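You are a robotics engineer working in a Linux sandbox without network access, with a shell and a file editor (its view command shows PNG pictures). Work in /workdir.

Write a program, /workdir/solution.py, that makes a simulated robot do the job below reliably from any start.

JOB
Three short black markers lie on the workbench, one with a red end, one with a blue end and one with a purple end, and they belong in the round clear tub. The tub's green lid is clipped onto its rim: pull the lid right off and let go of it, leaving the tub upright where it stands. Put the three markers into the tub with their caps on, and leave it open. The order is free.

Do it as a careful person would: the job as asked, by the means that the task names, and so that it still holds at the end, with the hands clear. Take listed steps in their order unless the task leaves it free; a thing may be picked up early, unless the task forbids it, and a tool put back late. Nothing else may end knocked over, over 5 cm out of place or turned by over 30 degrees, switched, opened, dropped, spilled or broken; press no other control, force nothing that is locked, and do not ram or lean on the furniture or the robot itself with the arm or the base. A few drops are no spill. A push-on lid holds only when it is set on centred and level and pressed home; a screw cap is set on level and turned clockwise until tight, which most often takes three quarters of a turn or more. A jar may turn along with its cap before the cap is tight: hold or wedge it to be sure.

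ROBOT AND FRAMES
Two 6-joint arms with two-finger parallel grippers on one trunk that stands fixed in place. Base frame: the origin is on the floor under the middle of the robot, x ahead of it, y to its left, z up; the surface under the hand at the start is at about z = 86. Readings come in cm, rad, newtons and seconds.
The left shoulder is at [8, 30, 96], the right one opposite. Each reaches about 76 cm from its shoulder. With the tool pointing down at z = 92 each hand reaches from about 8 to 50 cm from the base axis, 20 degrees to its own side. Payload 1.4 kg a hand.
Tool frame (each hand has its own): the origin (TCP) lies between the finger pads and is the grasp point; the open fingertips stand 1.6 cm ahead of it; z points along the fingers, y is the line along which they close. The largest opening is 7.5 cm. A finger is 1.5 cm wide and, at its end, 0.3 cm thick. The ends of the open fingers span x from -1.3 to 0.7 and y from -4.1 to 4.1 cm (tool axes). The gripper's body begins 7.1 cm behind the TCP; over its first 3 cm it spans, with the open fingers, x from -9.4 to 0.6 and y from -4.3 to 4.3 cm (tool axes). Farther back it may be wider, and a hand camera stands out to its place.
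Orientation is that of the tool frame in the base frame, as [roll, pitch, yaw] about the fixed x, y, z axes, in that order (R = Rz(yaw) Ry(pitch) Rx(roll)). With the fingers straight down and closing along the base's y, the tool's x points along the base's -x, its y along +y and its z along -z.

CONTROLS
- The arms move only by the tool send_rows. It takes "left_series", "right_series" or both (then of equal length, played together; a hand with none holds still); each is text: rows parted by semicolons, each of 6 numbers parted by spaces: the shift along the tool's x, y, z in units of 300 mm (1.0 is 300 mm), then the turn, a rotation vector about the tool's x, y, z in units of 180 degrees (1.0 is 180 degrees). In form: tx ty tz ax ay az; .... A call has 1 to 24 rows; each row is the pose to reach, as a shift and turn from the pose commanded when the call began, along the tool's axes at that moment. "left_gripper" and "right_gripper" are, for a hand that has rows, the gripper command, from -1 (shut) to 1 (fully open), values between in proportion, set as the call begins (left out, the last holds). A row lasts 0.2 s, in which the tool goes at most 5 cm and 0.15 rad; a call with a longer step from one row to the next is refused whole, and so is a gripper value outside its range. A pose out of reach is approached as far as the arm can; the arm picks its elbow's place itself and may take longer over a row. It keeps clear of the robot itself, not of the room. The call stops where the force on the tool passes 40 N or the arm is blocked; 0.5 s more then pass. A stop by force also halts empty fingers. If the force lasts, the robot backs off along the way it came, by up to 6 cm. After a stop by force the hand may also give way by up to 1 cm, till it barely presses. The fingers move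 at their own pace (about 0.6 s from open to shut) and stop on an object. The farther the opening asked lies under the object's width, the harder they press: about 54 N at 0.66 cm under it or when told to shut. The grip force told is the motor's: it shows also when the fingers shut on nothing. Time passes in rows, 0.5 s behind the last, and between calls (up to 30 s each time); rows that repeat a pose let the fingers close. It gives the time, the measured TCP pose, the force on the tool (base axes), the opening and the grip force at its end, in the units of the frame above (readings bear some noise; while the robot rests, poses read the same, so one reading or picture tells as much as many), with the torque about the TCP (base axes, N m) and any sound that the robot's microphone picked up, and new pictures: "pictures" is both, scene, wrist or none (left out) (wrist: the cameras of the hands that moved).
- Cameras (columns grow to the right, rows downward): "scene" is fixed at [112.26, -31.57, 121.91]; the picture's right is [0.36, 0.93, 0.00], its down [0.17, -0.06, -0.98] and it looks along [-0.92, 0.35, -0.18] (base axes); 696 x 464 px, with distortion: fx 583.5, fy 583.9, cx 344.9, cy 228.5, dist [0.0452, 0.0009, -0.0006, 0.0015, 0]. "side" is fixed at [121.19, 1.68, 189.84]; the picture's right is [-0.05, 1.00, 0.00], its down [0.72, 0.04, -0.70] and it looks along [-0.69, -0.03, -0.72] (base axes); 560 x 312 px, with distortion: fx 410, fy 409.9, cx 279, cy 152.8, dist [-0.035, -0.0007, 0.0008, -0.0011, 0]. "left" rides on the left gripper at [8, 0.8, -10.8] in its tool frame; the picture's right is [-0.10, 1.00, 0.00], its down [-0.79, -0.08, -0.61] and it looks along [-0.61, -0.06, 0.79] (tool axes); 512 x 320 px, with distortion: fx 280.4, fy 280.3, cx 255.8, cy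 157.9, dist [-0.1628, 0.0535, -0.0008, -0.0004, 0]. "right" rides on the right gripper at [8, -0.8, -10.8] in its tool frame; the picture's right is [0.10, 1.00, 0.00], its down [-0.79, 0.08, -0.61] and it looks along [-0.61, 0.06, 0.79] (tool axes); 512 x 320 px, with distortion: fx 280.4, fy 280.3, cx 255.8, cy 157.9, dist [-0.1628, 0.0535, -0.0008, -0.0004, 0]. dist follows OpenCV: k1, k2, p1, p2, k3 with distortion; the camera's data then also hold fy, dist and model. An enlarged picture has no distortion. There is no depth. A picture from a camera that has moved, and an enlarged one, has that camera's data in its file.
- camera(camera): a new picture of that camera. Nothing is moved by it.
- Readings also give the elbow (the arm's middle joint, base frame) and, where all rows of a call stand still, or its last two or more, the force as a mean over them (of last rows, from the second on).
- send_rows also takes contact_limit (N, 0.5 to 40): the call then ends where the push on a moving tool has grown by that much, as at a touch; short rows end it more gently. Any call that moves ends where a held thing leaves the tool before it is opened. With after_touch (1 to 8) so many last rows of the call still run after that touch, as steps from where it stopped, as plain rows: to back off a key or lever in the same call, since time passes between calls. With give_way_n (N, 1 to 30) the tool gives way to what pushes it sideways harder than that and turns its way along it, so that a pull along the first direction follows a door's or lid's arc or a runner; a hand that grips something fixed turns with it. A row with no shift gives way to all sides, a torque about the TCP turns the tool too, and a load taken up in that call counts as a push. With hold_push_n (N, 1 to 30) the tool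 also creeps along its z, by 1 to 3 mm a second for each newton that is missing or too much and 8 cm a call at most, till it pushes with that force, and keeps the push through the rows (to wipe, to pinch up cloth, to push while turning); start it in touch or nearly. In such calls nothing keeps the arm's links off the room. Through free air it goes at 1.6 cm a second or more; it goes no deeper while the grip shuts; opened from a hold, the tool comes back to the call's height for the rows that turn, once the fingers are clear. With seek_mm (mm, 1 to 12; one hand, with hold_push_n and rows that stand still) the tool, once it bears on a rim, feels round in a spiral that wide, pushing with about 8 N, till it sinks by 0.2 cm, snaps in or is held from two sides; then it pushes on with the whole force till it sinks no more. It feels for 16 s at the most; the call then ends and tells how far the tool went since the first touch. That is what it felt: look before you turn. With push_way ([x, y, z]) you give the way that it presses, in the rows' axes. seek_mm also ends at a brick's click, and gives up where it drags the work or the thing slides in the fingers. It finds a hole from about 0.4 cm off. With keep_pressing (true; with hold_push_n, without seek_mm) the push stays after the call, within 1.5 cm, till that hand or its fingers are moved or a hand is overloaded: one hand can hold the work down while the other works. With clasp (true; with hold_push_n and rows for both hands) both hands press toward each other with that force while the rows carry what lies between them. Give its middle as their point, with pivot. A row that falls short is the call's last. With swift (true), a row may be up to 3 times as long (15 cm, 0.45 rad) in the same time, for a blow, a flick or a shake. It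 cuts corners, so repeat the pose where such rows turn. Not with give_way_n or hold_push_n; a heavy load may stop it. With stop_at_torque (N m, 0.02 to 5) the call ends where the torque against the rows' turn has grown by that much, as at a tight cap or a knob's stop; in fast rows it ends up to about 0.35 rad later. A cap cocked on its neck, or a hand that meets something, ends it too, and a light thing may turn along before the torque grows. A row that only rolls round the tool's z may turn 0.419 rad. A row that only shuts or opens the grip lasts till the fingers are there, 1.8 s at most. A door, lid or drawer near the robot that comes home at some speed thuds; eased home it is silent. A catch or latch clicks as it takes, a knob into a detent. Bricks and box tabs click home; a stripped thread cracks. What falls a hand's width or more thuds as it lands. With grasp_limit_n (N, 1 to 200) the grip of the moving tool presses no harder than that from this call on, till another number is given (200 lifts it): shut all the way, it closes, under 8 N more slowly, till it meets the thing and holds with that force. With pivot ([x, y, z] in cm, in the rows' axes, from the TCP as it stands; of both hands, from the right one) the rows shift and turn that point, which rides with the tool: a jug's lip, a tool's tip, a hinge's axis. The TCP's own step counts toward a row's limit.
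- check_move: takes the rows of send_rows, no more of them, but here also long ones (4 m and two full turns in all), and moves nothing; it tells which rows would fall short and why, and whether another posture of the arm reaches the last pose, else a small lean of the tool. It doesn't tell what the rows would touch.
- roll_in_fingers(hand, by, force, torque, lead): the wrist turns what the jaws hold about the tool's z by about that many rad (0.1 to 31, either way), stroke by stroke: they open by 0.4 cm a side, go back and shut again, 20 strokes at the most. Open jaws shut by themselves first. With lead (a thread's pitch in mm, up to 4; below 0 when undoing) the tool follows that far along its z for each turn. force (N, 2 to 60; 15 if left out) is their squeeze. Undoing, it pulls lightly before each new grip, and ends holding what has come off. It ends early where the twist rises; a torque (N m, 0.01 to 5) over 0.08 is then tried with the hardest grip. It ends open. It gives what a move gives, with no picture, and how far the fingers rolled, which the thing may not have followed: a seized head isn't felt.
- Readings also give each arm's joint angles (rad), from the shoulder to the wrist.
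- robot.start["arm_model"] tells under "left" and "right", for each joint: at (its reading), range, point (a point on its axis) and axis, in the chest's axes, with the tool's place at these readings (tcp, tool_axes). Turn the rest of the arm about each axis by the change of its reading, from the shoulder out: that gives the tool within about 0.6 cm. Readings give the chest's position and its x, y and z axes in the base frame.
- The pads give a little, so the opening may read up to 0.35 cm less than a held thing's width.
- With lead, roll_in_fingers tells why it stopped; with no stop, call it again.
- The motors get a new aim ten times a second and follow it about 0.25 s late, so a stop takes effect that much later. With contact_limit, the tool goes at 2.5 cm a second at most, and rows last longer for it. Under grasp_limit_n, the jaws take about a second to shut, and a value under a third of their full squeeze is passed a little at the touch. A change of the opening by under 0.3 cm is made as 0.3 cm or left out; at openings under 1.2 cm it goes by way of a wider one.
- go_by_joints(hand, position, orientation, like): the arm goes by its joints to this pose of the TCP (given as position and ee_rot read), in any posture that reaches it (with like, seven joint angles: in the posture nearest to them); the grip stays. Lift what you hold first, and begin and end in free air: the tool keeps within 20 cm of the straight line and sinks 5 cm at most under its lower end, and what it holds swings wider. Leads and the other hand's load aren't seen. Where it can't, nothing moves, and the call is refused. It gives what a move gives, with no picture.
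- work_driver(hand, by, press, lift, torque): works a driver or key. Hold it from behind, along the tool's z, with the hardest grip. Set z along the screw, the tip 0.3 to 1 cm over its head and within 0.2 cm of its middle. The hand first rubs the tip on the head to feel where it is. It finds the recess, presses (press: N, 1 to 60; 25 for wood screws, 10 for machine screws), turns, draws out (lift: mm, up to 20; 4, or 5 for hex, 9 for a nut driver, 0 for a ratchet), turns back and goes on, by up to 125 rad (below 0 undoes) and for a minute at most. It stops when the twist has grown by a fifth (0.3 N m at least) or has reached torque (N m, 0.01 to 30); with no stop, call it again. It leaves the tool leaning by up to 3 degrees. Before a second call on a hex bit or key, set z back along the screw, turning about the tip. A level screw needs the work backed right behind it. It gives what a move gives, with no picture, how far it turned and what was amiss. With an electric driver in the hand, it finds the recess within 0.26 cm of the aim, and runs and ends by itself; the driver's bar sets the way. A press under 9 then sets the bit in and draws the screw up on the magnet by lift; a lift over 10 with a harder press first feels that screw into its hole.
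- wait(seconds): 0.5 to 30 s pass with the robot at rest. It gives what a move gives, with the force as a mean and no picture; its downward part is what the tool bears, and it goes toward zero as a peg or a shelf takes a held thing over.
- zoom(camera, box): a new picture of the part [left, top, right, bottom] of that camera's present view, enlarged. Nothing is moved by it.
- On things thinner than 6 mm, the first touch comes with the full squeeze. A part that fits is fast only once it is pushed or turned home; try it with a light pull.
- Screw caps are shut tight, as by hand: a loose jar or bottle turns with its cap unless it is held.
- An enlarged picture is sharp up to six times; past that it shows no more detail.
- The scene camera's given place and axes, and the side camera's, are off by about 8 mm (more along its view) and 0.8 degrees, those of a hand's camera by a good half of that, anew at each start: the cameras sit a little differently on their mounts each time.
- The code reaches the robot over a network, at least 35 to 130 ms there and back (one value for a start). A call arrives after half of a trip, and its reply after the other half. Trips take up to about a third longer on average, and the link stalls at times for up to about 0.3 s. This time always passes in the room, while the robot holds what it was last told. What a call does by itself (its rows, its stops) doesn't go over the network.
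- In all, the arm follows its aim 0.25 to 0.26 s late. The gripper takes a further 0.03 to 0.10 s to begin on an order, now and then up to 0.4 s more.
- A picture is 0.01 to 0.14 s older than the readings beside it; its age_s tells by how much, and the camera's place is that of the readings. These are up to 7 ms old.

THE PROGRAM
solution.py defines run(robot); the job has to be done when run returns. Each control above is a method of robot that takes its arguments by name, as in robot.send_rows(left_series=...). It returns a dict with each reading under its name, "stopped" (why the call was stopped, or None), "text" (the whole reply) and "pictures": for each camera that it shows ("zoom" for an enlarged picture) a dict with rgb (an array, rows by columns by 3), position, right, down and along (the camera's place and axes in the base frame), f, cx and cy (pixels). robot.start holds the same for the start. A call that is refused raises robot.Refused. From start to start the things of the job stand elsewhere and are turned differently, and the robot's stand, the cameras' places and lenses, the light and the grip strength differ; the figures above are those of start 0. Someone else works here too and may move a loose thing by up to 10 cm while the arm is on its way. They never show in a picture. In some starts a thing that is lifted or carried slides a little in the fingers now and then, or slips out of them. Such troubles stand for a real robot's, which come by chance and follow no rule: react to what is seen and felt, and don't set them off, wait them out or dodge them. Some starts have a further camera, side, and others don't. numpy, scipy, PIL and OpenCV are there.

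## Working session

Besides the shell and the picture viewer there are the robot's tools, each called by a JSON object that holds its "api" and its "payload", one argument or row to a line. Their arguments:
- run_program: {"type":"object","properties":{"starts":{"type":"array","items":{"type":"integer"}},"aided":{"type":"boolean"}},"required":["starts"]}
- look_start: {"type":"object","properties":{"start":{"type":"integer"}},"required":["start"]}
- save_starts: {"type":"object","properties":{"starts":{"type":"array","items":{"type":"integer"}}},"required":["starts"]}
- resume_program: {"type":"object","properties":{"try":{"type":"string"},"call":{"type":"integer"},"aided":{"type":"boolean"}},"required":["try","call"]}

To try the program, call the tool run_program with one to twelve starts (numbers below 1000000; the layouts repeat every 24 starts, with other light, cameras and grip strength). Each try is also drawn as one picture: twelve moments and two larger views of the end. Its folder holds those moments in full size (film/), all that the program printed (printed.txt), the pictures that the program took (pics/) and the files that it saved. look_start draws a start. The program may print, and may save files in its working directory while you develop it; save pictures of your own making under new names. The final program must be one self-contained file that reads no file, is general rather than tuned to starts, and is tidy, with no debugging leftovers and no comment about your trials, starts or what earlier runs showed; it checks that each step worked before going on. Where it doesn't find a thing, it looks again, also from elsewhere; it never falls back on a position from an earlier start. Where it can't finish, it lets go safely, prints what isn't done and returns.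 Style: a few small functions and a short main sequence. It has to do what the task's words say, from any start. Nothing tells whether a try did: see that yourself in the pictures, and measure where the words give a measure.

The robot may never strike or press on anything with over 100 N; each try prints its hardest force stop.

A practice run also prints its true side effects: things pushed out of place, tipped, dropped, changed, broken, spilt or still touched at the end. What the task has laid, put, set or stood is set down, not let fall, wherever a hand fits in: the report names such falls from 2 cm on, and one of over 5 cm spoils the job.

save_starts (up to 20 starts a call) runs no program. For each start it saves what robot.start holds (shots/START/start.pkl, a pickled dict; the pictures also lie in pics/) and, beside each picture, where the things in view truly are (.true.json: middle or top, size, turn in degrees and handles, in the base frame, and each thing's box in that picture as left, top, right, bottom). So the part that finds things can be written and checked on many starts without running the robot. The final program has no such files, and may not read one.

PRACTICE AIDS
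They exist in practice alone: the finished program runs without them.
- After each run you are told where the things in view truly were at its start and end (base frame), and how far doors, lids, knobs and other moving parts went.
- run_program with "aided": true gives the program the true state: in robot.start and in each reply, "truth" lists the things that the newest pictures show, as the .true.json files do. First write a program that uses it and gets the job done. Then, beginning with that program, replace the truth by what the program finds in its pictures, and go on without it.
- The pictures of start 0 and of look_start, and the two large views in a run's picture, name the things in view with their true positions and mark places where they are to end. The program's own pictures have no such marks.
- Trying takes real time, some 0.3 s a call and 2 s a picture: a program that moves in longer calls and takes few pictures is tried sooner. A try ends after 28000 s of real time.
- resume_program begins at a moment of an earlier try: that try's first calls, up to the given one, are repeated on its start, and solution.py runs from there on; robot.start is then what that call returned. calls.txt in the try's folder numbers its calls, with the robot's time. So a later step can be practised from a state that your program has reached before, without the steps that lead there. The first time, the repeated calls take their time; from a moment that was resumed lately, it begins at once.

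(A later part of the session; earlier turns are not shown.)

```bash
cd /workdir && ls && wc -l src/*.py && cat src/a_core.py
```

```text
cands.pkl
cl.sh
dev.py
dv.py
e1.py
e2.py
e3.py
e4.py
e5.py
e6.py
e7.py
e8.py
ed.py
exp.py
harness.py
ident.py
kin.py
l2.sh
lg.sh
lib.py
mk.py
mk.sh
mont.py
pics
pm.py
runs
shots
show.py
solution.py
src
start0
sv.py
t1.py
t10.py
t11.py
t12.py
t13.py
t14.py
t15.py
t16.py
t17.py
t18.py
t19.py
t2.py
t20.py
t21.py
t22.py
t23.py
t24.py
t25.py
t26.py
t27.py
t28.py
t29.py
t3.py
t30.py
t31.py
t32.py
t33.py
t4.py
t5.py
t6.py
t7.py
t8.py
t9.py
truth.py
v
vis.py
x1.py
x10.py
x11.py
x12.py
x2.py
x3.py
x4.py
x5.py
x6.py
x7.py
x8.py
x9.py
  244 src/a_core.py
  104 src/b_view.py
  103 src/c_lid.py
   55 src/d_tub.py
  139 src/e_marker.py
  303 src/f_open.py
  253 src/g_stow.py
 1201 total
"""Pull the lid off the tub, lay it aside and put the three markers in.

Lengths are in cm, forces in N; headings and pitches are in degrees.
"""
import contextlib
import itertools
import re
from collections import namedtuple
from functools import cache, partial

import cv2
import numpy as np
from scipy.optimize import least_squares
from scipy.spatial.transform import Rotation

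HANDS = ("left", "right")
UP = np.array([0.0, 0.0, 1.0])
STILL = np.zeros(3)
TABLE = 86.0
TUB_RIM, TUB_FOOT, TUB_HEIGHT = 5.4, 5.0, 10.9
LID_RADIUS, LID_HEIGHT = 5.85, 1.1
RIM_LEVEL = TABLE + TUB_HEIGHT
LID_LEVEL = RIM_LEVEL - 0.25
TRAVEL_LEVEL = RIM_LEVEL + 5.5
MARKER_LENGTH, MARKER_RADIUS = 8.25, 0.85
FULL_OPENING = 7.5
FINGERTIP = np.array([0.1, 0.0, 1.55])
JOINTS = [0, 1, 3, 4, 5, 6]
JOINT_MARGIN = np.array([0.1, 0.1, 0.7, 0.12, 0.22, 0.1])
JOINT_STIFFNESS = np.array([8000.0] * 3 + [1000.0] * 3)  # N cm / rad
JOINT_PLAY = np.array([3.5, 11, 7, 6, 5, 5]) / 1000  # rad by which friction holds a joint back


class Setback(Exception):
    """A step did not go as planned."""


@contextlib.contextmanager
def trying():
    """Let a step fail, so that the caller can look again."""
    try:
        yield
    except Setback as why:
        print("setback:", why)


# ---------------------------------------------------------------- geometry

def unit(v):
    return v / np.linalg.norm(v, axis=-1, keepdims=True)


def turn(rotvec):
    return Rotation.from_rotvec(rotvec).as_matrix()


def turn_between(a, b):
    return Rotation.from_matrix(b @ a.T).as_rotvec()


def tilt_to(normal, most=1.0):
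    """The rotation that leans the vertical toward this normal, by no more than most (rad)."""
    lean = np.cross(UP, unit(normal))
    return turn(lean * min(1, most / (np.linalg.norm(lean) + 1e-9)))


def ahead(heading):
    return np.array([np.cos(np.radians(heading)), np.sin(np.radians(heading)), 0.0])


def heading_of(way):
    return np.degrees(np.arctan2(way[1], way[0]))


def attitude(heading, pitch, roll=0):
    """Tool axes with the fingers along a heading, pitched down, then rolled."""
    return Rotation.from_euler("ZYZ", [heading, 90 + pitch, roll], degrees=True).as_matrix()


def ring(radius, height, start=0.0, end=2 * np.pi, count=40):
    a = np.linspace(start, end, count)
    return np.c_[radius * np.cos(a), radius * np.sin(a), np.full(count, height)]


# ---------------------------------------------------------------- the robot

class Arm:
    """Kinematics of one arm."""

    def __init__(self, model, chest):
        self.rest, self.limits, self.axes, self.points = (
            np.array(model[key], float)[JOINTS] for key in ("at", "range", "axis", "point"))
        self.points += chest
        self.tcp = np.array(model["tcp"]) + chest
        self.tool = np.array(model["tool_axes"]).T

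    def forward(self, angles):
        """The tool's position, axes and Jacobian at these joint angles."""
        rot, shift, joints = np.eye(3), np.zeros(3), []
        for axis, point, angle in zip(self.axes, self.points, angles - self.rest):
            joints.append((rot @ axis, rot @ point + shift))
            step = cv2.Rodrigues(axis * angle)[0]
            shift = shift + rot @ (point - step @ point)
            rot = rot @ step
        position = rot @ self.tcp + shift
        axes, points = map(np.array, zip(*joints))
        return position, rot @ self.tool, np.c_[np.cross(axes, position - points), axes].T

    def solve(self, position, rot):
        """Joint angles for a pose, or None where it is out of reach."""
        angles, weight = self.rest.copy(), np.array([1, 1, 1, 20, 20, 20.0])
        for _ in range(40):
            p, r, jac = self.forward(angles)
            miss = weight * np.r_[position - p, turn_between(r, rot)]
            if np.linalg.norm(miss) < 0.05:
                return angles
            jac = weight[:, None] * jac
            step = np.linalg.solve(jac.T @ jac + np.eye(6), jac.T @ miss)
            angles = np.clip(angles + step * min(1, 0.4 / np.abs(step).max()), *self.limits.T)
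        return None

    def reaches(self, *poses):
        """Whether all these poses keep clear of the joints' ends and of a stretched elbow."""
        for pose in poses:
            angles = self.solve(*pose)
            if angles is None or (np.abs(angles[:, None] - self.limits).min(1) < JOINT_MARGIN).any():
                return False
        return True


class Rig:
    """The robot, commanded in the base frame."""

    def __init__(self, robot):
        self.robot, self.now = robot, dict(robot.start)
        chest = np.array(self.now["chest position"])
        self.arms = {h: Arm(self.now["arm_model"][h], chest) for h in HANDS}
        self.fixed_cameras = [c for c in self.now["pictures"] if c not in HANDS]
        self.aim = {h: self.pose(h)[1] for h in HANDS}
        self.mount = {h: np.zeros(3) for h in HANDS}
        self.lead = {h: np.zeros(6) for h in HANDS}
        self.held = {}  # how a marker sits in a hand, in the tool's axes
        self.tub = None  # the centre of the rim, where it was last seen
        self.lid_level = LID_LEVEL  # as the last close look had it
        self.front = np.inf  # the least x at which a thing was seen on the bench
        self.failed = []  # places and grasps at which no marker was got
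        self.lid_loose = False
        self.stowed = 0

    def call(self, name, **arguments):
        before = {h: self.angles(h) for h in HANDS}
        try:
            reply = getattr(self.robot, name)(**arguments)
        except self.robot.Refused as why:
            raise Setback(f"{name} was refused: {why}") from why
        self.now.update(reply)
        for sound in re.findall("pop|snap", str(reply.get("heard"))):
            self.lid_loose = sound == "pop"
        for hand in HANDS:
            self.lead[hand] = self.lead_for(hand, self.angles(hand) - before[hand], 0.003)
            if reply.get("stopped"):
                self.aim[hand], self.lead[hand] = self.pose(hand)[1], np.zeros(6)
        return reply

    def angles(self, hand):
        return np.array(self.now[hand + "_joint angles"])[JOINTS]

    def jacobian(self, hand):
        return self.arms[hand].forward(self.angles(hand))[2]

    def lead_for(self, hand, change, least):
        """How far the command is ahead of each joint, once they have turned that way."""
        return np.where(np.abs(change) > least, np.sign(change) * JOINT_PLAY, self.lead[hand])

    def pose(self, hand):
        rot = Rotation.from_euler("xyz", self.now[hand + "_ee_rot"]).as_matrix()
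        return np.array(self.now[hand + "_position"]), rot

    def force(self, hand):
        return np.array(self.now[hand + "_wrist_force"])

    def opening(self, hand):
        return self.now[hand + "_opening"]

    def holds(self, hand):
        return self.now[hand + "_gripper_force"] > 4 and self.opening(hand) > 0.5

    def miss(self, hand, goal):
        """The shift and turn from where the hand is to a goal pose."""
        position, rot = self.pose(hand)
        return np.r_[goal[0] - position, turn_between(rot, goal[1])]

    def give(self, hand, force):
        """The shift and turn of the command that make the fingertips push so."""
        jac = self.jacobian(hand)
        wrench = np.r_[force, np.cross(self.pose(hand)[1] @ FINGERTIP, force)]
        return jac @ (jac.T @ wrench / JOINT_STIFFNESS)

    def take_up_play(self, hand, step):
        """What to add to a step so that the joints which reverse start at once."""
        jac = self.jacobian(hand)
        lead = self.lead_for(hand, np.linalg.lstsq(jac, step, rcond=1e-4)[0], 0.001)
        extra, self.lead[hand] = jac @ (lead - self.lead[hand]), lead
        return extra

    def move(self, steps, pace=3.0, hold=1, opening=None, free=True, **options):
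        """Shift and turn the hands, {hand: step}."""
        count = max(np.linalg.norm(s[:3]) / pace + np.linalg.norm(s[3:]) / min(0.11, pace / 15)
                    for s in steps.values())
        count = int(np.clip(np.ceil(count), 1, 24 - hold))
        for hand, step in steps.items():
            extra = self.take_up_play(hand, step) if free else 0
            rows = [extra + step * min(1, (i + 1) / count) for i in range(count + hold)]
            axes = self.aim[hand]
            options[hand + "_series"] = "; ".join(
                " ".join(f"{v:.5f}" for v in np.r_[row[:3] @ axes / 30, row[3:] @ axes / np.pi])
                for row in rows)
            if opening is not None:
                options[hand + "_gripper"] = 2 * opening / FULL_OPENING - 1
            self.aim[hand] = turn(rows[-1][3:]) @ axes
        stopped = self.call("send_rows", **options).get("stopped")
        if stopped:
            raise Setback(stopped.split(";")[0])

    def shift(self, hand, shift, **options):
        self.move({hand: np.r_[shift, STILL]}, **options)

    def grip(self, hand, opening, hold=2, **options):
        self.shift(hand, STILL, hold=hold, opening=opening, **options)

    def reach(self, hand, goal, within=0.5, tries=4, **options):
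        """Go straight to a pose, and make up for what the soft joints fall short."""
        for _ in range(tries):
            self.move({hand: self.miss(hand, goal)}, **options)
            if np.linalg.norm(self.miss(hand, goal) * [1, 1, 1, 5, 5, 5]) < within:
                break

    def look(self, camera):
        view = View(self.call("camera", camera=camera)["pictures"][camera])
        if camera in HANDS:
            view.ride_on(self.pose(camera), self.mount[camera], self.opening(camera))
        return view
```

```bash
cd /workdir && cat src/f_open.py
```

```text
# ---------------------------------------------------------------- moving and looking

LOOKOUTS = (("right", 31, -6, 15), ("left", 38, 14, -10), ("right", 38, -14, 10), ("left", 22, 10, 0),
            ("right", 22, -20, 0), ("right", 36, -40, 0), ("left", 36, 30, 0))


def home(hand):
    return np.array([31.0, 32.0 if hand == "left" else -32.0, 103.0]), attitude(0, 72)


def travel(rig, hand, goal, **options):
    """Go to a pose by way of the level that clears the tub."""
    for position, rot in (rig.pose(hand), goal):
        if position[2] < TRAVEL_LEVEL - 1.5:
            rig.reach(hand, (np.r_[position[:2], TRAVEL_LEVEL], rot), pace=2, tries=1)
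    rig.reach(hand, goal, **{"pace": 2, "tries": 2, "within": 1, **options})


def back_off(rig, hand):
    """Fingers that lie flat may be under the lid's edge: draw them out before they rise."""
    position, rot = rig.pose(hand)
    if rot[2, 2] > -0.6:
        rig.reach(hand, (position - 4 * ahead(heading_of(rot[:, 2])), rot), pace=1.5, tries=1)


def withdraw(rig, *hands):
    """Take the hands home, out of each other's way."""
    for hand, _ in itertools.product(hands or HANDS, range(2)):
        if np.linalg.norm(rig.miss(hand, home(hand))[:3]) > 5:
            with contextlib.suppress(Setback):
                back_off(rig, hand)
                travel(rig, hand, home(hand))


def let_go(rig, hand):
    """Lower what the hand holds till it touches, and open the fingers."""
    with contextlib.suppress(Setback):
        rig.shift(hand, (TABLE + 1 - rig.pose(hand)[0][2]) * UP, pace=1, contact_limit=8)
    rig.grip(hand, 3.8, hold=4)


def first_in_reach(rig, hand, choices, poses_of):
    for choice in choices:
        if rig.arms[hand].reaches(*poses_of(choice)):
            return choice
    raise Setback(f"out of the {hand} hand's reach")


def steeply(position, heading=0, steepest=74):
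    """Poses at this place, from the steepest fingers on."""
    return [(np.array(position, float), attitude(heading, pitch)) for pitch in range(steepest, 30, -4)]


def look_from(rig, hand, poses, opening=0):
    """A view from the first of these poses that the hand reaches."""
    withdraw(rig, *(other for other in HANDS if other != hand))
    goal = first_in_reach(rig, hand, poses, lambda pose: [pose])
    travel(rig, hand, goal, opening=None if rig.holds(hand) else opening)
    return rig.look(hand)


def look_round(rig):
    """Views of the bench from one place after another."""
    for hand, x, y, heading in LOOKOUTS:
        yield look_from(rig, hand, steeply((x, y, 107), heading, 66))


def look_at_tub(rig, place):
    """A view that has all of a tub at this place in it; flatter fingers have to keep farther off."""
    heading = heading_of(place - rig.arms["right"].points[0])
    above = np.r_[place[:2], RIM_LEVEL + 10]
    return look_from(rig, "right", [(above - (47 - pitch / 2) * ahead(heading), attitude(heading, pitch))
                                    for pitch in range(70, 30, -3)])


def find_spot(rig, wanted, radius, allowed=True):
    view = look_from(rig, "right", steeply((30, min(wanted[1], -8), 104)))
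    return free_spot(view, wanted, radius, rig.tub, allowed)


def get_ready(rig):
    """Lift the open hands and find out how their cameras sit."""
    rig.move({h: np.r_[10 * UP - 5 * ahead(0), STILL] for h in HANDS}, opening=FULL_OPENING)
    for hand, side in (("left", 1), ("right", -1)):
        found = []
        for x, y in ((31, 32), (27, 34), (23, 31), (34, 36), (29, 38), (25, 28)):
            view = look_from(rig, hand, steeply((x, side * y, 103)), FULL_OPENING)
            error = mount_error(view, rig.pose(hand))
            if error is None:
                continue
            alike = [error] + [e for e in found if np.linalg.norm(e - error) < 0.25]
            found.append(error)
            if len(alike) > 1:
                break
        rig.mount[hand] = np.mean(alike, 0) if found else STILL


# ---------------------------------------------------------------- taking the lid off

def find_lid(rig):
    """Where the lid is; a far camera tells its direction better than its distance."""
    for view in itertools.chain(map(rig.look, rig.fixed_cameras), look_round(rig)):
        lid = see_lid(view)
        if lid:
            ray = unit(lid[0] - view.eye)
            slide = (LID_LEVEL - lid[0][2]) * ray[2] / (ray[2] ** 2 + 0.1)
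            return np.r_[(lid[0] + slide * ray)[:2], LID_LEVEL]
    raise Setback("the lid was not found")


def beside_lid(lid, rot, tips):
    """The pose that has the fingertips at this offset from the lid, in the lid's axes."""
    rot = tilt_to(lid[1], 0.05) @ rot
    return lid[0] + tilt_to(lid[1], 0.2) @ tips - rot @ FINGERTIP, rot


def cradle_pose(heading, lid, gap=0.0, rise=0.0):
    """The open right fingers against the tub's wall, on either side of it."""
    return beside_lid(lid, attitude(heading, 29), (rise - 3.3) * UP - (4.6 + gap) * ahead(heading))


def prying_pose(heading, push, lean, lid, gap=0.0, rise=0.0, aside=0.0):
    """The level left fingers, one above the other, at the tub's wall under the lid's edge."""
    tips = (rise - 1.5) * UP + aside * ahead(heading - 90) - (TUB_RIM + gap) * ahead(push)
    return beside_lid(lid, attitude(heading, -lean, -90), tips)


def prying_heading(rig, lid):
    return first_in_reach(rig, "left", range(-105, -40, 3), lambda h: [
        prying_pose(h, h - 10, 0, lid, *at) for at in ((-1, 6), (4, 0, 4))])


def pinching_pose(heading, lid, gap=0.0, rise=0.0, aside=0.0):
    """The right fingers above and below the lid's edge."""
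    tips = (rise + 0.2) * UP + aside * ahead(heading + 90) - (TUB_RIM + gap) * ahead(heading)
    return beside_lid(lid, attitude(heading, 15, 90), tips)


def laying_pose(heading, spot, rise=0.0, back=0.0):
    """The right hand with the lid's edge in its fingers and the lid's middle over a spot."""
    rot = attitude(heading, 30, 90)
    return spot + rise * UP - (TUB_RIM + back) * ahead(heading) - rot @ FINGERTIP, rot


def close_in(rig, hand, lid, pose_at, stations):
    """Come up to the lid through these stations; where this hand's camera has it at the last."""
    for number, (*station, opening) in enumerate(stations):
        for _ in range(1 if number else 3):
            rig.reach(hand, pose_at(lid, *station), within=0.7, opening=opening)
            lid, before = see_lid(rig.look(hand), lid[0]), lid
            if lid is None:
                raise Setback(f"the {hand} camera does not show the lid")
            if np.linalg.norm(lid[0] - before[0]) < 3:
                break
        else:
            raise Setback("the lid is not where it was")
    rig.lid_level = lid[0][2]
    return lid


def squeeze(rig, goals, heading, force, taken):
    """Press the hands toward each other at the heights of their goals; taken gathers the steps.
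    Sideways they are left free: steering them there would roll the tub out from between them."""
    way, side_way = np.r_[ahead(heading), STILL], np.r_[ahead(heading + 90), STILL]
    for _ in range(12):
        more = np.clip(force - (rig.force("right") - rig.force("left")) @ way[:3] / 2, -4, 3)
        miss = {h: rig.miss(h, goals[h]) for h in HANDS}
        apart, askew = [way, side_way] @ (miss["left"] - miss["right"])
        if more > 0 and apart < -4 or abs(askew) > 3:
            raise Setback("the tub is not between the hands")
        if abs(more) < 1.5 and (force < 8 or -0.5 < miss["left"][2] < 0.2):
            break
        if miss["left"][2] < -0.5:
            more = min(more, 0)
        taken.append({h: rig.give(h, sign * more * (way[:3] - 0.15 * UP))
                      + 0.7 * (miss[h] - sign * apart / 2 * way - miss[h] @ side_way * side_way)
                      for h, sign in (("left", 1), ("right", -1))})
        rig.move(taken[-1], pace=0.8, free=False)


def spread_fingers(rig):
    """Open the left fingers with the lower one standing still, till well after the lid pops."""
    for opening, rise in ((1.3, 0.5), (1.8, 0.2), (2.4, 0.2), (3.0, 0.2)):
        rig.shift("left", rise * UP, opening=opening, hold=2, free=False)
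        if rig.lid_loose:
            rig.shift("left", 0.3 * UP, opening=opening + 0.8, hold=2, free=False)
            return


def unclip_lid(rig, lid):
    """Clamp the tub between the hands and open the left fingers under the lid's edge. Hand and tub
    lean so that the lower finger bears on the wall and holds it down as the upper one lifts."""
    right = first_in_reach(rig, "right", range(85, 20, -3), lambda h: [
        cradle_pose(h, lid, *at) for at in ((-1, 0), (5, 6))])
    left = prying_heading(rig, lid)
    push = left - np.clip((left - right + 180) / 2, 0, 15)
    cradle = partial(cradle_pose, right)
    from_right = close_in(rig, "right", lid, cradle, ((7, 9, 7.5), (3, 6.5, 7.5)))
    rig.reach("right", cradle(from_right, 2))
    stations = (8, 7.5, 4, 0), (3, 1.5, 4, 4.5)
    for force, tilt in ((13, 0.5), (18, 0.3), (20, 0.8)):
        rig.reach("right", cradle(from_right), pace=0.8, within=0.25)
        lid = close_in(rig, "left", lid, partial(prying_pose, left, push, 0), stations)
        if np.linalg.norm((lid[0] - from_right[0])[:2]) > 5:
            raise Setback("the tub has been moved")
        prying, stations = partial(prying_pose, left, push, 3, lid), stations[-1:]
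        rig.reach("left", prying(1.2), pace=0.8, within=0.2, opening=0)
        rig.reach("left", prying(), pace=0.5, within=0.25, tries=2)
        goals, taken = {"left": prying(), "right": cradle(from_right)}, []
        try:
            squeeze(rig, goals, push, 6, taken)
            goals["left"] = prying(0, tilt - rig.miss("left", prying())[2])
            squeeze(rig, goals, push, force, taken)
            spread_fingers(rig)
        finally:
            rig.move({h: -sum((steps[h] for steps in taken), np.r_[0.6 * UP * (h == "left"), STILL])
                      for h in HANDS}, pace=0.8, free=False)
            rig.move({"left": rig.miss("left", prying_pose(left, push, 0, lid, 3.5, 0.5)),
                      "right": rig.miss("right", cradle(from_right, 1))}, pace=0.8)
        if rig.lid_loose:
            return from_right
    raise Setback("the lid stayed clipped on")


def pinch_lid(rig, lid):
    """Hook the loose lid's edge up, pinch it and lift it clear of the tub."""
    heading = first_in_reach(rig, "right", sorted(range(-20, 85, 5), key=lambda h: abs(h - 50)),
                             lambda h: [pinching_pose(h, lid, *at) for at in ((-1, 5), (3, -1, 4))])
    pinching = partial(pinching_pose, heading)
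    lid = close_in(rig, "right", lid, pinching, ((7, 6, 4, 0), (3, 1, 4, 4.5)))
    rig.reach("right", pinching(lid, 1.5), pace=0.8, within=0.2, opening=3.2)
    rig.reach("right", pinching(lid, -0.4), pace=0.5, within=0.25, tries=3)
    for gap, rise in ((-1.1, 1.0), (-1.7, 2.2)):
        rig.reach("right", pinching(lid, gap, rise), pace=0.4, within=0.3, tries=2)
    rig.grip("right", 0, hold=6, grasp_limit_n=20)
    if not rig.lid_loose or not rig.holds("right"):
        rig.grip("right", 3.2, hold=3)
        raise Setback("the fingers missed the lid's edge")
    rig.reach("right", pinching(lid, -1.7, 6), pace=0.8, tries=2)


def nudge_lid(rig, lid):
    """A lid that slid off the hook lies askew: push it back till its edge overhangs again."""
    heading = prying_heading(rig, lid)
    nudging = partial(prying_pose, heading, heading - 20, 0)
    lid = close_in(rig, "left", lid, nudging, ((8, 7.5, 4, 0), (3, 1.5, 4, 4.5)))
    rig.reach("left", nudging(lid, 2, 1.5), pace=0.8, within=0.2, opening=0)
    rig.reach("left", nudging(lid, -1, 1.5), pace=0.5, within=0.3, tries=2)
    withdraw(rig, "left")


def lay_lid(rig, spot):
    """Carry the lid to the spot, set its far edge down and ease the near one after it."""
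    heading = first_in_reach(rig, "right", sorted(range(-30, 75, 5), key=lambda h: abs(h - 30)),
                             lambda h: [laying_pose(h, spot, *at) for at in ((12, 0), (0, 3))])
    laying = partial(laying_pose, heading, spot + np.clip(rig.lid_level - LID_LEVEL, -1.5, 1.5) * UP)
    position, rot = rig.pose("right")
    rig.reach("right", (np.r_[laying(0)[0][:2], position[2]], rot), pace=1.5, tries=1)
    rig.reach("right", laying(9), pace=1.5, tries=2)
    rig.reach("right", laying(4.5), pace=0.6, tries=2)
    rig.reach("right", laying(1.2), pace=0.6, tries=2, opening=2.2)
    rig.reach("right", laying(1.5, 3.5), pace=0.6, tries=1, opening=3)


def lid_on_tub(rig):
    """The lid's centre while it is on the tub, or None once the rim shows without it."""
    view = look_at_tub(rig, rig.tub)
    lid = see_lid(view)
    if lid and lid[0][2] > LID_LEVEL - 5:
        return lid[0]
    covered = np.mean(sample(greenness(view), view.project(rig.tub + ring(3, 0))) > 0.05) > 0.5
    return rig.tub if covered and lid is None else None


def open_tub(rig):
    """Take the lid off and lay it on the bench to the right, till the tub shows without it."""
    rig.tub, hooked = find_lid(rig), False
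    for _ in range(7):
        centre = lid_on_tub(rig)
        if centre is None:
            if rig.lid_loose:
                return
            rig.tub = find_lid(rig)
            continue
        rig.tub = np.r_[centre[:2], rig.tub[2] if hooked else centre[2] + RIM_LEVEL - LID_LEVEL]
        spot, lid = find_spot(rig, rig.tub - [3, 18, 0], 8), (np.r_[centre[:2], LID_LEVEL], UP)
        with trying():
            if not rig.lid_loose:
                lid = unclip_lid(rig, lid)
                withdraw(rig, "left")
                rig.shift("right", 6 * UP - 4 * rig.pose("right")[1][:, 2])
            elif hooked:
                nudge_lid(rig, lid)
            hooked = True
            pinch_lid(rig, lid)
        for _ in range(2):
            if rig.holds("right"):
                with trying():
                    lay_lid(rig, spot)
        withdraw(rig)
    raise Setback("the lid is still on the tub")
```

```bash
cd /workdir && cat src/g_stow.py
```

```text
# ---------------------------------------------------------------- putting the markers in

Grasp = namedtuple("Grasp", "hand sign pitch skew lean")  # sign: 1 with the fingers toward the cap
PICK_OPENING, DROP_OPENING = 3.8, 2.7


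@cache
def hand_points(opening):
    """Points on the fingers, the gripper's body and its camera, in the tool's axes."""
    z = np.r_[np.linspace(1.55, -6, 16), np.arange(-7.5, -22, -1.5)]
    wide = np.where(z < -6, 5.5, opening / 2 + np.interp(-z, [-1.55, 1.2, 4.5, 6], [0.3, 0.75, 2.9, 3.2]))
    back = np.interp(-z, [-1.55, -0.7, 5.5, 7], [-0.4, -1.3, -8.5, -9.4])
    body = [np.c_[0.6 + share * (back - 0.6), side * wide, z]
            for share in np.linspace(0, 1, 5) for side in (-1, 0, 1)]
    return np.vstack(body + [list(itertools.product((7, 9), (-1.8, 1.8), (-9.8, -11.8)))])


def marker_points(marker):
    aside = unit(np.cross(marker.axis, [0.01, 1, 0]))
    rim = ring(MARKER_RADIUS, 0, count=9)[:, :2] @ [aside, np.cross(marker.axis, aside)]
    return np.vstack([marker.centre + s * MARKER_LENGTH / 2 * marker.axis + rim for s in (-1, 0, 1)])


def picking_pose(grasp, marker, away=0.0, back=0.0):
    """The fingertips on the bench astride the marker's barrel, or drawn away along the fingers."""
    heading = heading_of(grasp.sign * marker.axis) + grasp.skew
    rot = turn(np.radians(grasp.lean) * ahead(heading)) @ attitude(heading, grasp.pitch)
    corner = 0.5 * abs(rot[2, 0]) + 1.8 * abs(rot[2, 1])
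    tips = marker.centre - 1.3 * marker.axis + (corner - MARKER_RADIUS) * UP
    return tips - rot @ (FINGERTIP + [-back, 0, away]), rot


def failures(rig, marker):
    """The grasps that have come to nothing at this marker's place."""
    return [grasp for place, grasp in rig.failed if np.linalg.norm((place - marker.centre)[:2]) < 3]


def merit(rig, marker, grasp):
    """Good grasps keep off the tub, are steep, square, upright and untried, and are the right hand's."""
    swept = np.vstack([position + hand_points(PICK_OPENING) @ rot.T for position, rot in (
        picking_pose(grasp, marker, *at) for at in ((0, 0), (4.5, 1), (11, 3)))]) - rig.tub
    room = np.maximum(np.hypot(swept[:, 0], swept[:, 1]) - TUB_RIM, swept[:, 2]).min()
    tried = sum(0.2 + 0.1 * np.equal(grasp[1:], other[1:]).sum() * (grasp.hand == other.hand)
                for other in failures(rig, marker))
    return (min(0, room - 1.7) - (grasp.skew / 50) ** 2 - (grasp.lean / 15) ** 2 - tried
            - abs(grasp.pitch - 72) / 50 - max(0, 54 - grasp.pitch) / 12 - (grasp.hand == "left"))


def choose_grasp(rig, markers):
    """The marker that can be taken best, and how."""
    grasps = [Grasp(hand, *rest) for hand, steepest in (("right", 88), ("left", 64))
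              for rest in itertools.product((-1, 1), range(steepest, 44, -4), range(-30, 31, 10),
                                            (-10, 0, 10))]
    choices = [(marker, grasp) for marker in markers for grasp in grasps
               if picking_pose(grasp, marker)[1][0, 2] > -0.2]
    merits = np.array([merit(rig, *choice) for choice in choices])
    for index in np.argsort(-merits)[:np.sum(merits > -3.5)]:
        marker, grasp = choices[index]
        position, rot = picking_pose(grasp, marker, 11, 3)
        above = np.r_[position[:2], TRAVEL_LEVEL], rot
        if rig.arms[grasp.hand].reaches(picking_pose(grasp, marker), above):
            return marker, grasp
    rig.failed += [(marker.centre, Grasp(None, 0, 0, 0, 0)) for marker in markers]
    raise Setback("a marker is out of reach")


def see_again(rig, hand, marker):
    """The same marker as the hand's camera has it now."""
    def off(seen):
        return np.linalg.norm((seen.centre - marker.centre)[:2]) + 35 * (1 - seen.axis @ marker.axis)

    seen = min(see_markers(rig.look(hand)), key=off, default=None)
    if seen is None or off(seen) > 4:
        raise Setback("the marker is not where it was")
    return seen


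def touch_down(rig, hand, pose_at):
    """Lower the fingertips in small steps till the bench stops them."""
    rig.reach(hand, pose_at(2.2), pace=0.8, within=0.2)
    rig.reach(hand, pose_at(0.7), pace=0.5, tries=1)
    for _ in range(6):
        miss = rig.miss(hand, pose_at(0))
        rig.shift(hand, np.r_[0.5 * miss[:2], -0.5], pace=0.5)
        if rig.miss(hand, pose_at(0))[2] - miss[2] < 0.15 and rig.force(hand)[2] > 3:
            return


def pick_up(rig, marker, grasp):
    """Take the marker off the bench and lift it a little."""
    hand, picking = grasp.hand, partial(picking_pose, grasp)
    withdraw(rig, *(other for other in HANDS if other != hand))
    travel(rig, hand, picking(marker, 11, 3), opening=5.5)
    marker = see_again(rig, hand, marker)
    rig.reach(hand, picking(marker, 4.5, 1), pace=1.5, within=0.4, opening=PICK_OPENING)
    marker = see_again(rig, hand, marker)
    touch_down(rig, hand, partial(picking, marker))
    rig.grip(hand, 0, hold=6, grasp_limit_n=15)
    if not 1.3 < rig.opening(hand) < 2.6:
        rig.grip(hand, PICK_OPENING, hold=3)
        raise Setback("the fingers missed the marker")
    position, rot = picking(marker)
    rig.held[hand] = Marker((marker.centre - position) @ rot * [1, 0, 1], unit(marker.axis @ rot * [1, 0, 1]))
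    rig.shift(hand, 5 * UP, pace=1)


def raise_marker(rig):
    """Lift the right hand straight up to the level that clears the tub."""
    position, rot = rig.pose("right")
    above = np.r_[position[:2], max(position[2], TRAVEL_LEVEL)]
    rot = first_in_reach(rig, "right", (rot @ turn([0, -nod, 0]) for nod in np.arange(0, 0.7, 0.07)),
                         lambda rot: [(above, rot)])
    rig.reach("right", (above, rot), pace=1.5, tries=1)


def set_down(rig, hand, laying):
    """Lay the held marker on the bench, by the poses that would pick it up there."""
    way_there = np.linspace(rig.pose(hand)[0], laying(5)[0], 20) - rig.tub
    if np.hypot(way_there[:, 0], way_there[:, 1]).min() < TUB_RIM + 3 or hand == "right":
        travel(rig, hand, laying(5))
    rig.reach(hand, laying(5), pace=1.5, tries=2)
    touch_down(rig, hand, laying)
    rig.grip(hand, PICK_OPENING, hold=4)
    rig.reach(hand, laying(6), pace=0.8, tries=1)


def pass_on(rig, spot):
    """Lay the left hand's marker at the spot, pointing ahead, for the right hand to take."""
    axis = rig.held["left"].axis
    sign = -np.sign(axis[0])
    grasp = Grasp("left", sign, np.clip(np.degrees(np.arccos(sign * axis[2])), 45, 75), 0, 0)
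    layings = (partial(picking_pose, grasp, Marker(spot + MARKER_RADIUS * UP, sign * ahead(heading)))
               for heading in (0, -10, 10, -20, 20, -30, 30))
    set_down(rig, "left", first_in_reach(rig, "left", layings, lambda at: [at(), at(11, 3)]))


def note_held(rig, view):
    """See how the right hand's marker sits now, and leave it out of the view."""
    position, rot = rig.pose("right")
    rig.held["right"] = see_held(view, (position, rot), rig.held["right"])
    view.hide(position + marker_points(rig.held["right"]) @ rot.T)


def find_tub(rig):
    """Bring the tub's place up to date; where it has moved, a second look has to bear that out."""
    for shift in ((0, 0, 0), (0, -8, 0), (0, 8, 0), (-8, 0, 0), (8, 0, 0)):
        place = rig.tub + shift
        for _ in range(2):
            view = look_at_tub(rig, place)
            if rig.holds("right"):
                note_held(rig, view)
            seen = see_tub(view, place, 13, 0.65)
            if seen is None:
                break
            before, place = place, np.r_[seen[:2], place[2]]
            if np.linalg.norm(place - before) < 4:
                rig.tub = place
                return
    raise Setback("the open tub was not found")


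def dropping_pose(rig, rim, rot, rise, back=0.0):
    """The held marker centred over the rim, its lowest point so far above it."""
    held = rig.held["right"]
    over = rim - back * ahead(heading_of(rot[:, 2])) - rot @ held.centre
    return np.r_[over[:2], rim[2] + rise - (marker_points(held) @ rot[2]).min()], rot


def put_in(rig):
    """Lower the right hand's marker into the tub as far as the fingers fit, and let go."""
    raise_marker(rig)
    find_tub(rig)
    heading = heading_of(rig.tub - rig.arms["right"].points[0])
    rot = first_in_reach(rig, "right", (attitude(heading, pitch) for pitch in range(66, 30, -3)),
                         lambda rot: [dropping_pose(rig, rig.tub, rot, *at) for at in ((4, 1), (-4, -1))])
    rig.reach("right", dropping_pose(rig, rig.tub, rot, 2.5, 3), pace=1.2, within=0.6)
    view = rig.look("right")
    note_held(rig, view)
    rim = see_tub(view, rig.tub, 2.5, 0.3)
    rim = rig.tub if rim is None else rim
    dropping = partial(dropping_pose, rig, rim, rot)
    rig.reach("right", dropping(1.2), pace=0.6, within=0.2)
    points = dropping(0)[0] - rim + hand_points(DROP_OPENING) @ rot.T
    depth = points[np.hypot(points[:, 0], points[:, 1]) > TUB_RIM - 1.4, 2].min()
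    try:
        for share in (0.5, 1):
            rig.reach("right", dropping(-share * depth), pace=0.5, within=0.3, tries=2)
        rig.grip("right", DROP_OPENING, hold=5)
    finally:
        rig.stowed += not rig.holds("right")
        rig.reach("right", dropping(4), pace=0.8, tries=1)


def markers_outside(rig):
    """The markers that show on the bench; more views are taken where picking has failed."""
    markers = []
    views = itertools.islice(look_round(rig), 3 if rig.stowed >= 3 else None)
    for number, view in enumerate(views):
        markers += [m for m in see_markers(view) if np.linalg.norm((m.centre - rig.tub)[:2]) > TUB_RIM]
        if any(len(failures(rig, marker)) <= number for marker in markers):
            break
    rig.front = min(rig.front, rig.tub[0], *(marker.centre[0] for marker in markers))
    return markers


def relay_spot(rig):
    """A free place that both hands reach, no nearer to the bench's edge than things have lain."""
    farther = np.max([np.linalg.norm(BENCH - arm.points[0][:2], axis=2) for arm in rig.arms.values()], 0)
    wanted = np.array([max(46, rig.front), max(rig.tub[1] + 14, -2)])
    return find_spot(rig, wanted, 6, (farther < 58) & (BENCH[..., 0] > min(rig.front, 54) - 2))


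def stow(rig, marker, grasp):
    """Put this marker into the tub, or have the left hand bring it within the right one's reach."""
    hand = grasp.hand
    deliver = partial(put_in, rig) if hand == "right" else partial(pass_on, rig, relay_spot(rig))
    put_back = partial(set_down, rig, hand, partial(picking_pose, grasp, marker))
    with trying():
        pick_up(rig, marker, grasp)
    if not rig.holds(hand):
        rig.failed.append((marker.centre, grasp))
    for step in [deliver] * 4 + [put_back, partial(let_go, rig, hand)]:
        if rig.holds(hand):
            with trying():
                step()


def fill_tub(rig):
    """Stow markers till none shows on the bench any more."""
    for _ in range(16):
        with trying():
            find_tub(rig)
            markers = markers_outside(rig)
            if not markers or rig.stowed >= 3 and all(failures(rig, marker) for marker in markers):
                break
            stow(rig, *choose_grasp(rig, markers))
    if rig.stowed < 3:
        raise Setback(f"only {rig.stowed} of the three markers were put into the tub")


def run(robot):
    rig = Rig(robot)
    try:
        get_ready(rig)
        open_tub(rig)
        fill_tub(rig)
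        print("done")
    except Setback as why:
        print("not finished:", why)
    for hand in filter(rig.holds, HANDS):
        with trying():
            let_go(rig, hand)
    withdraw(rig)
```

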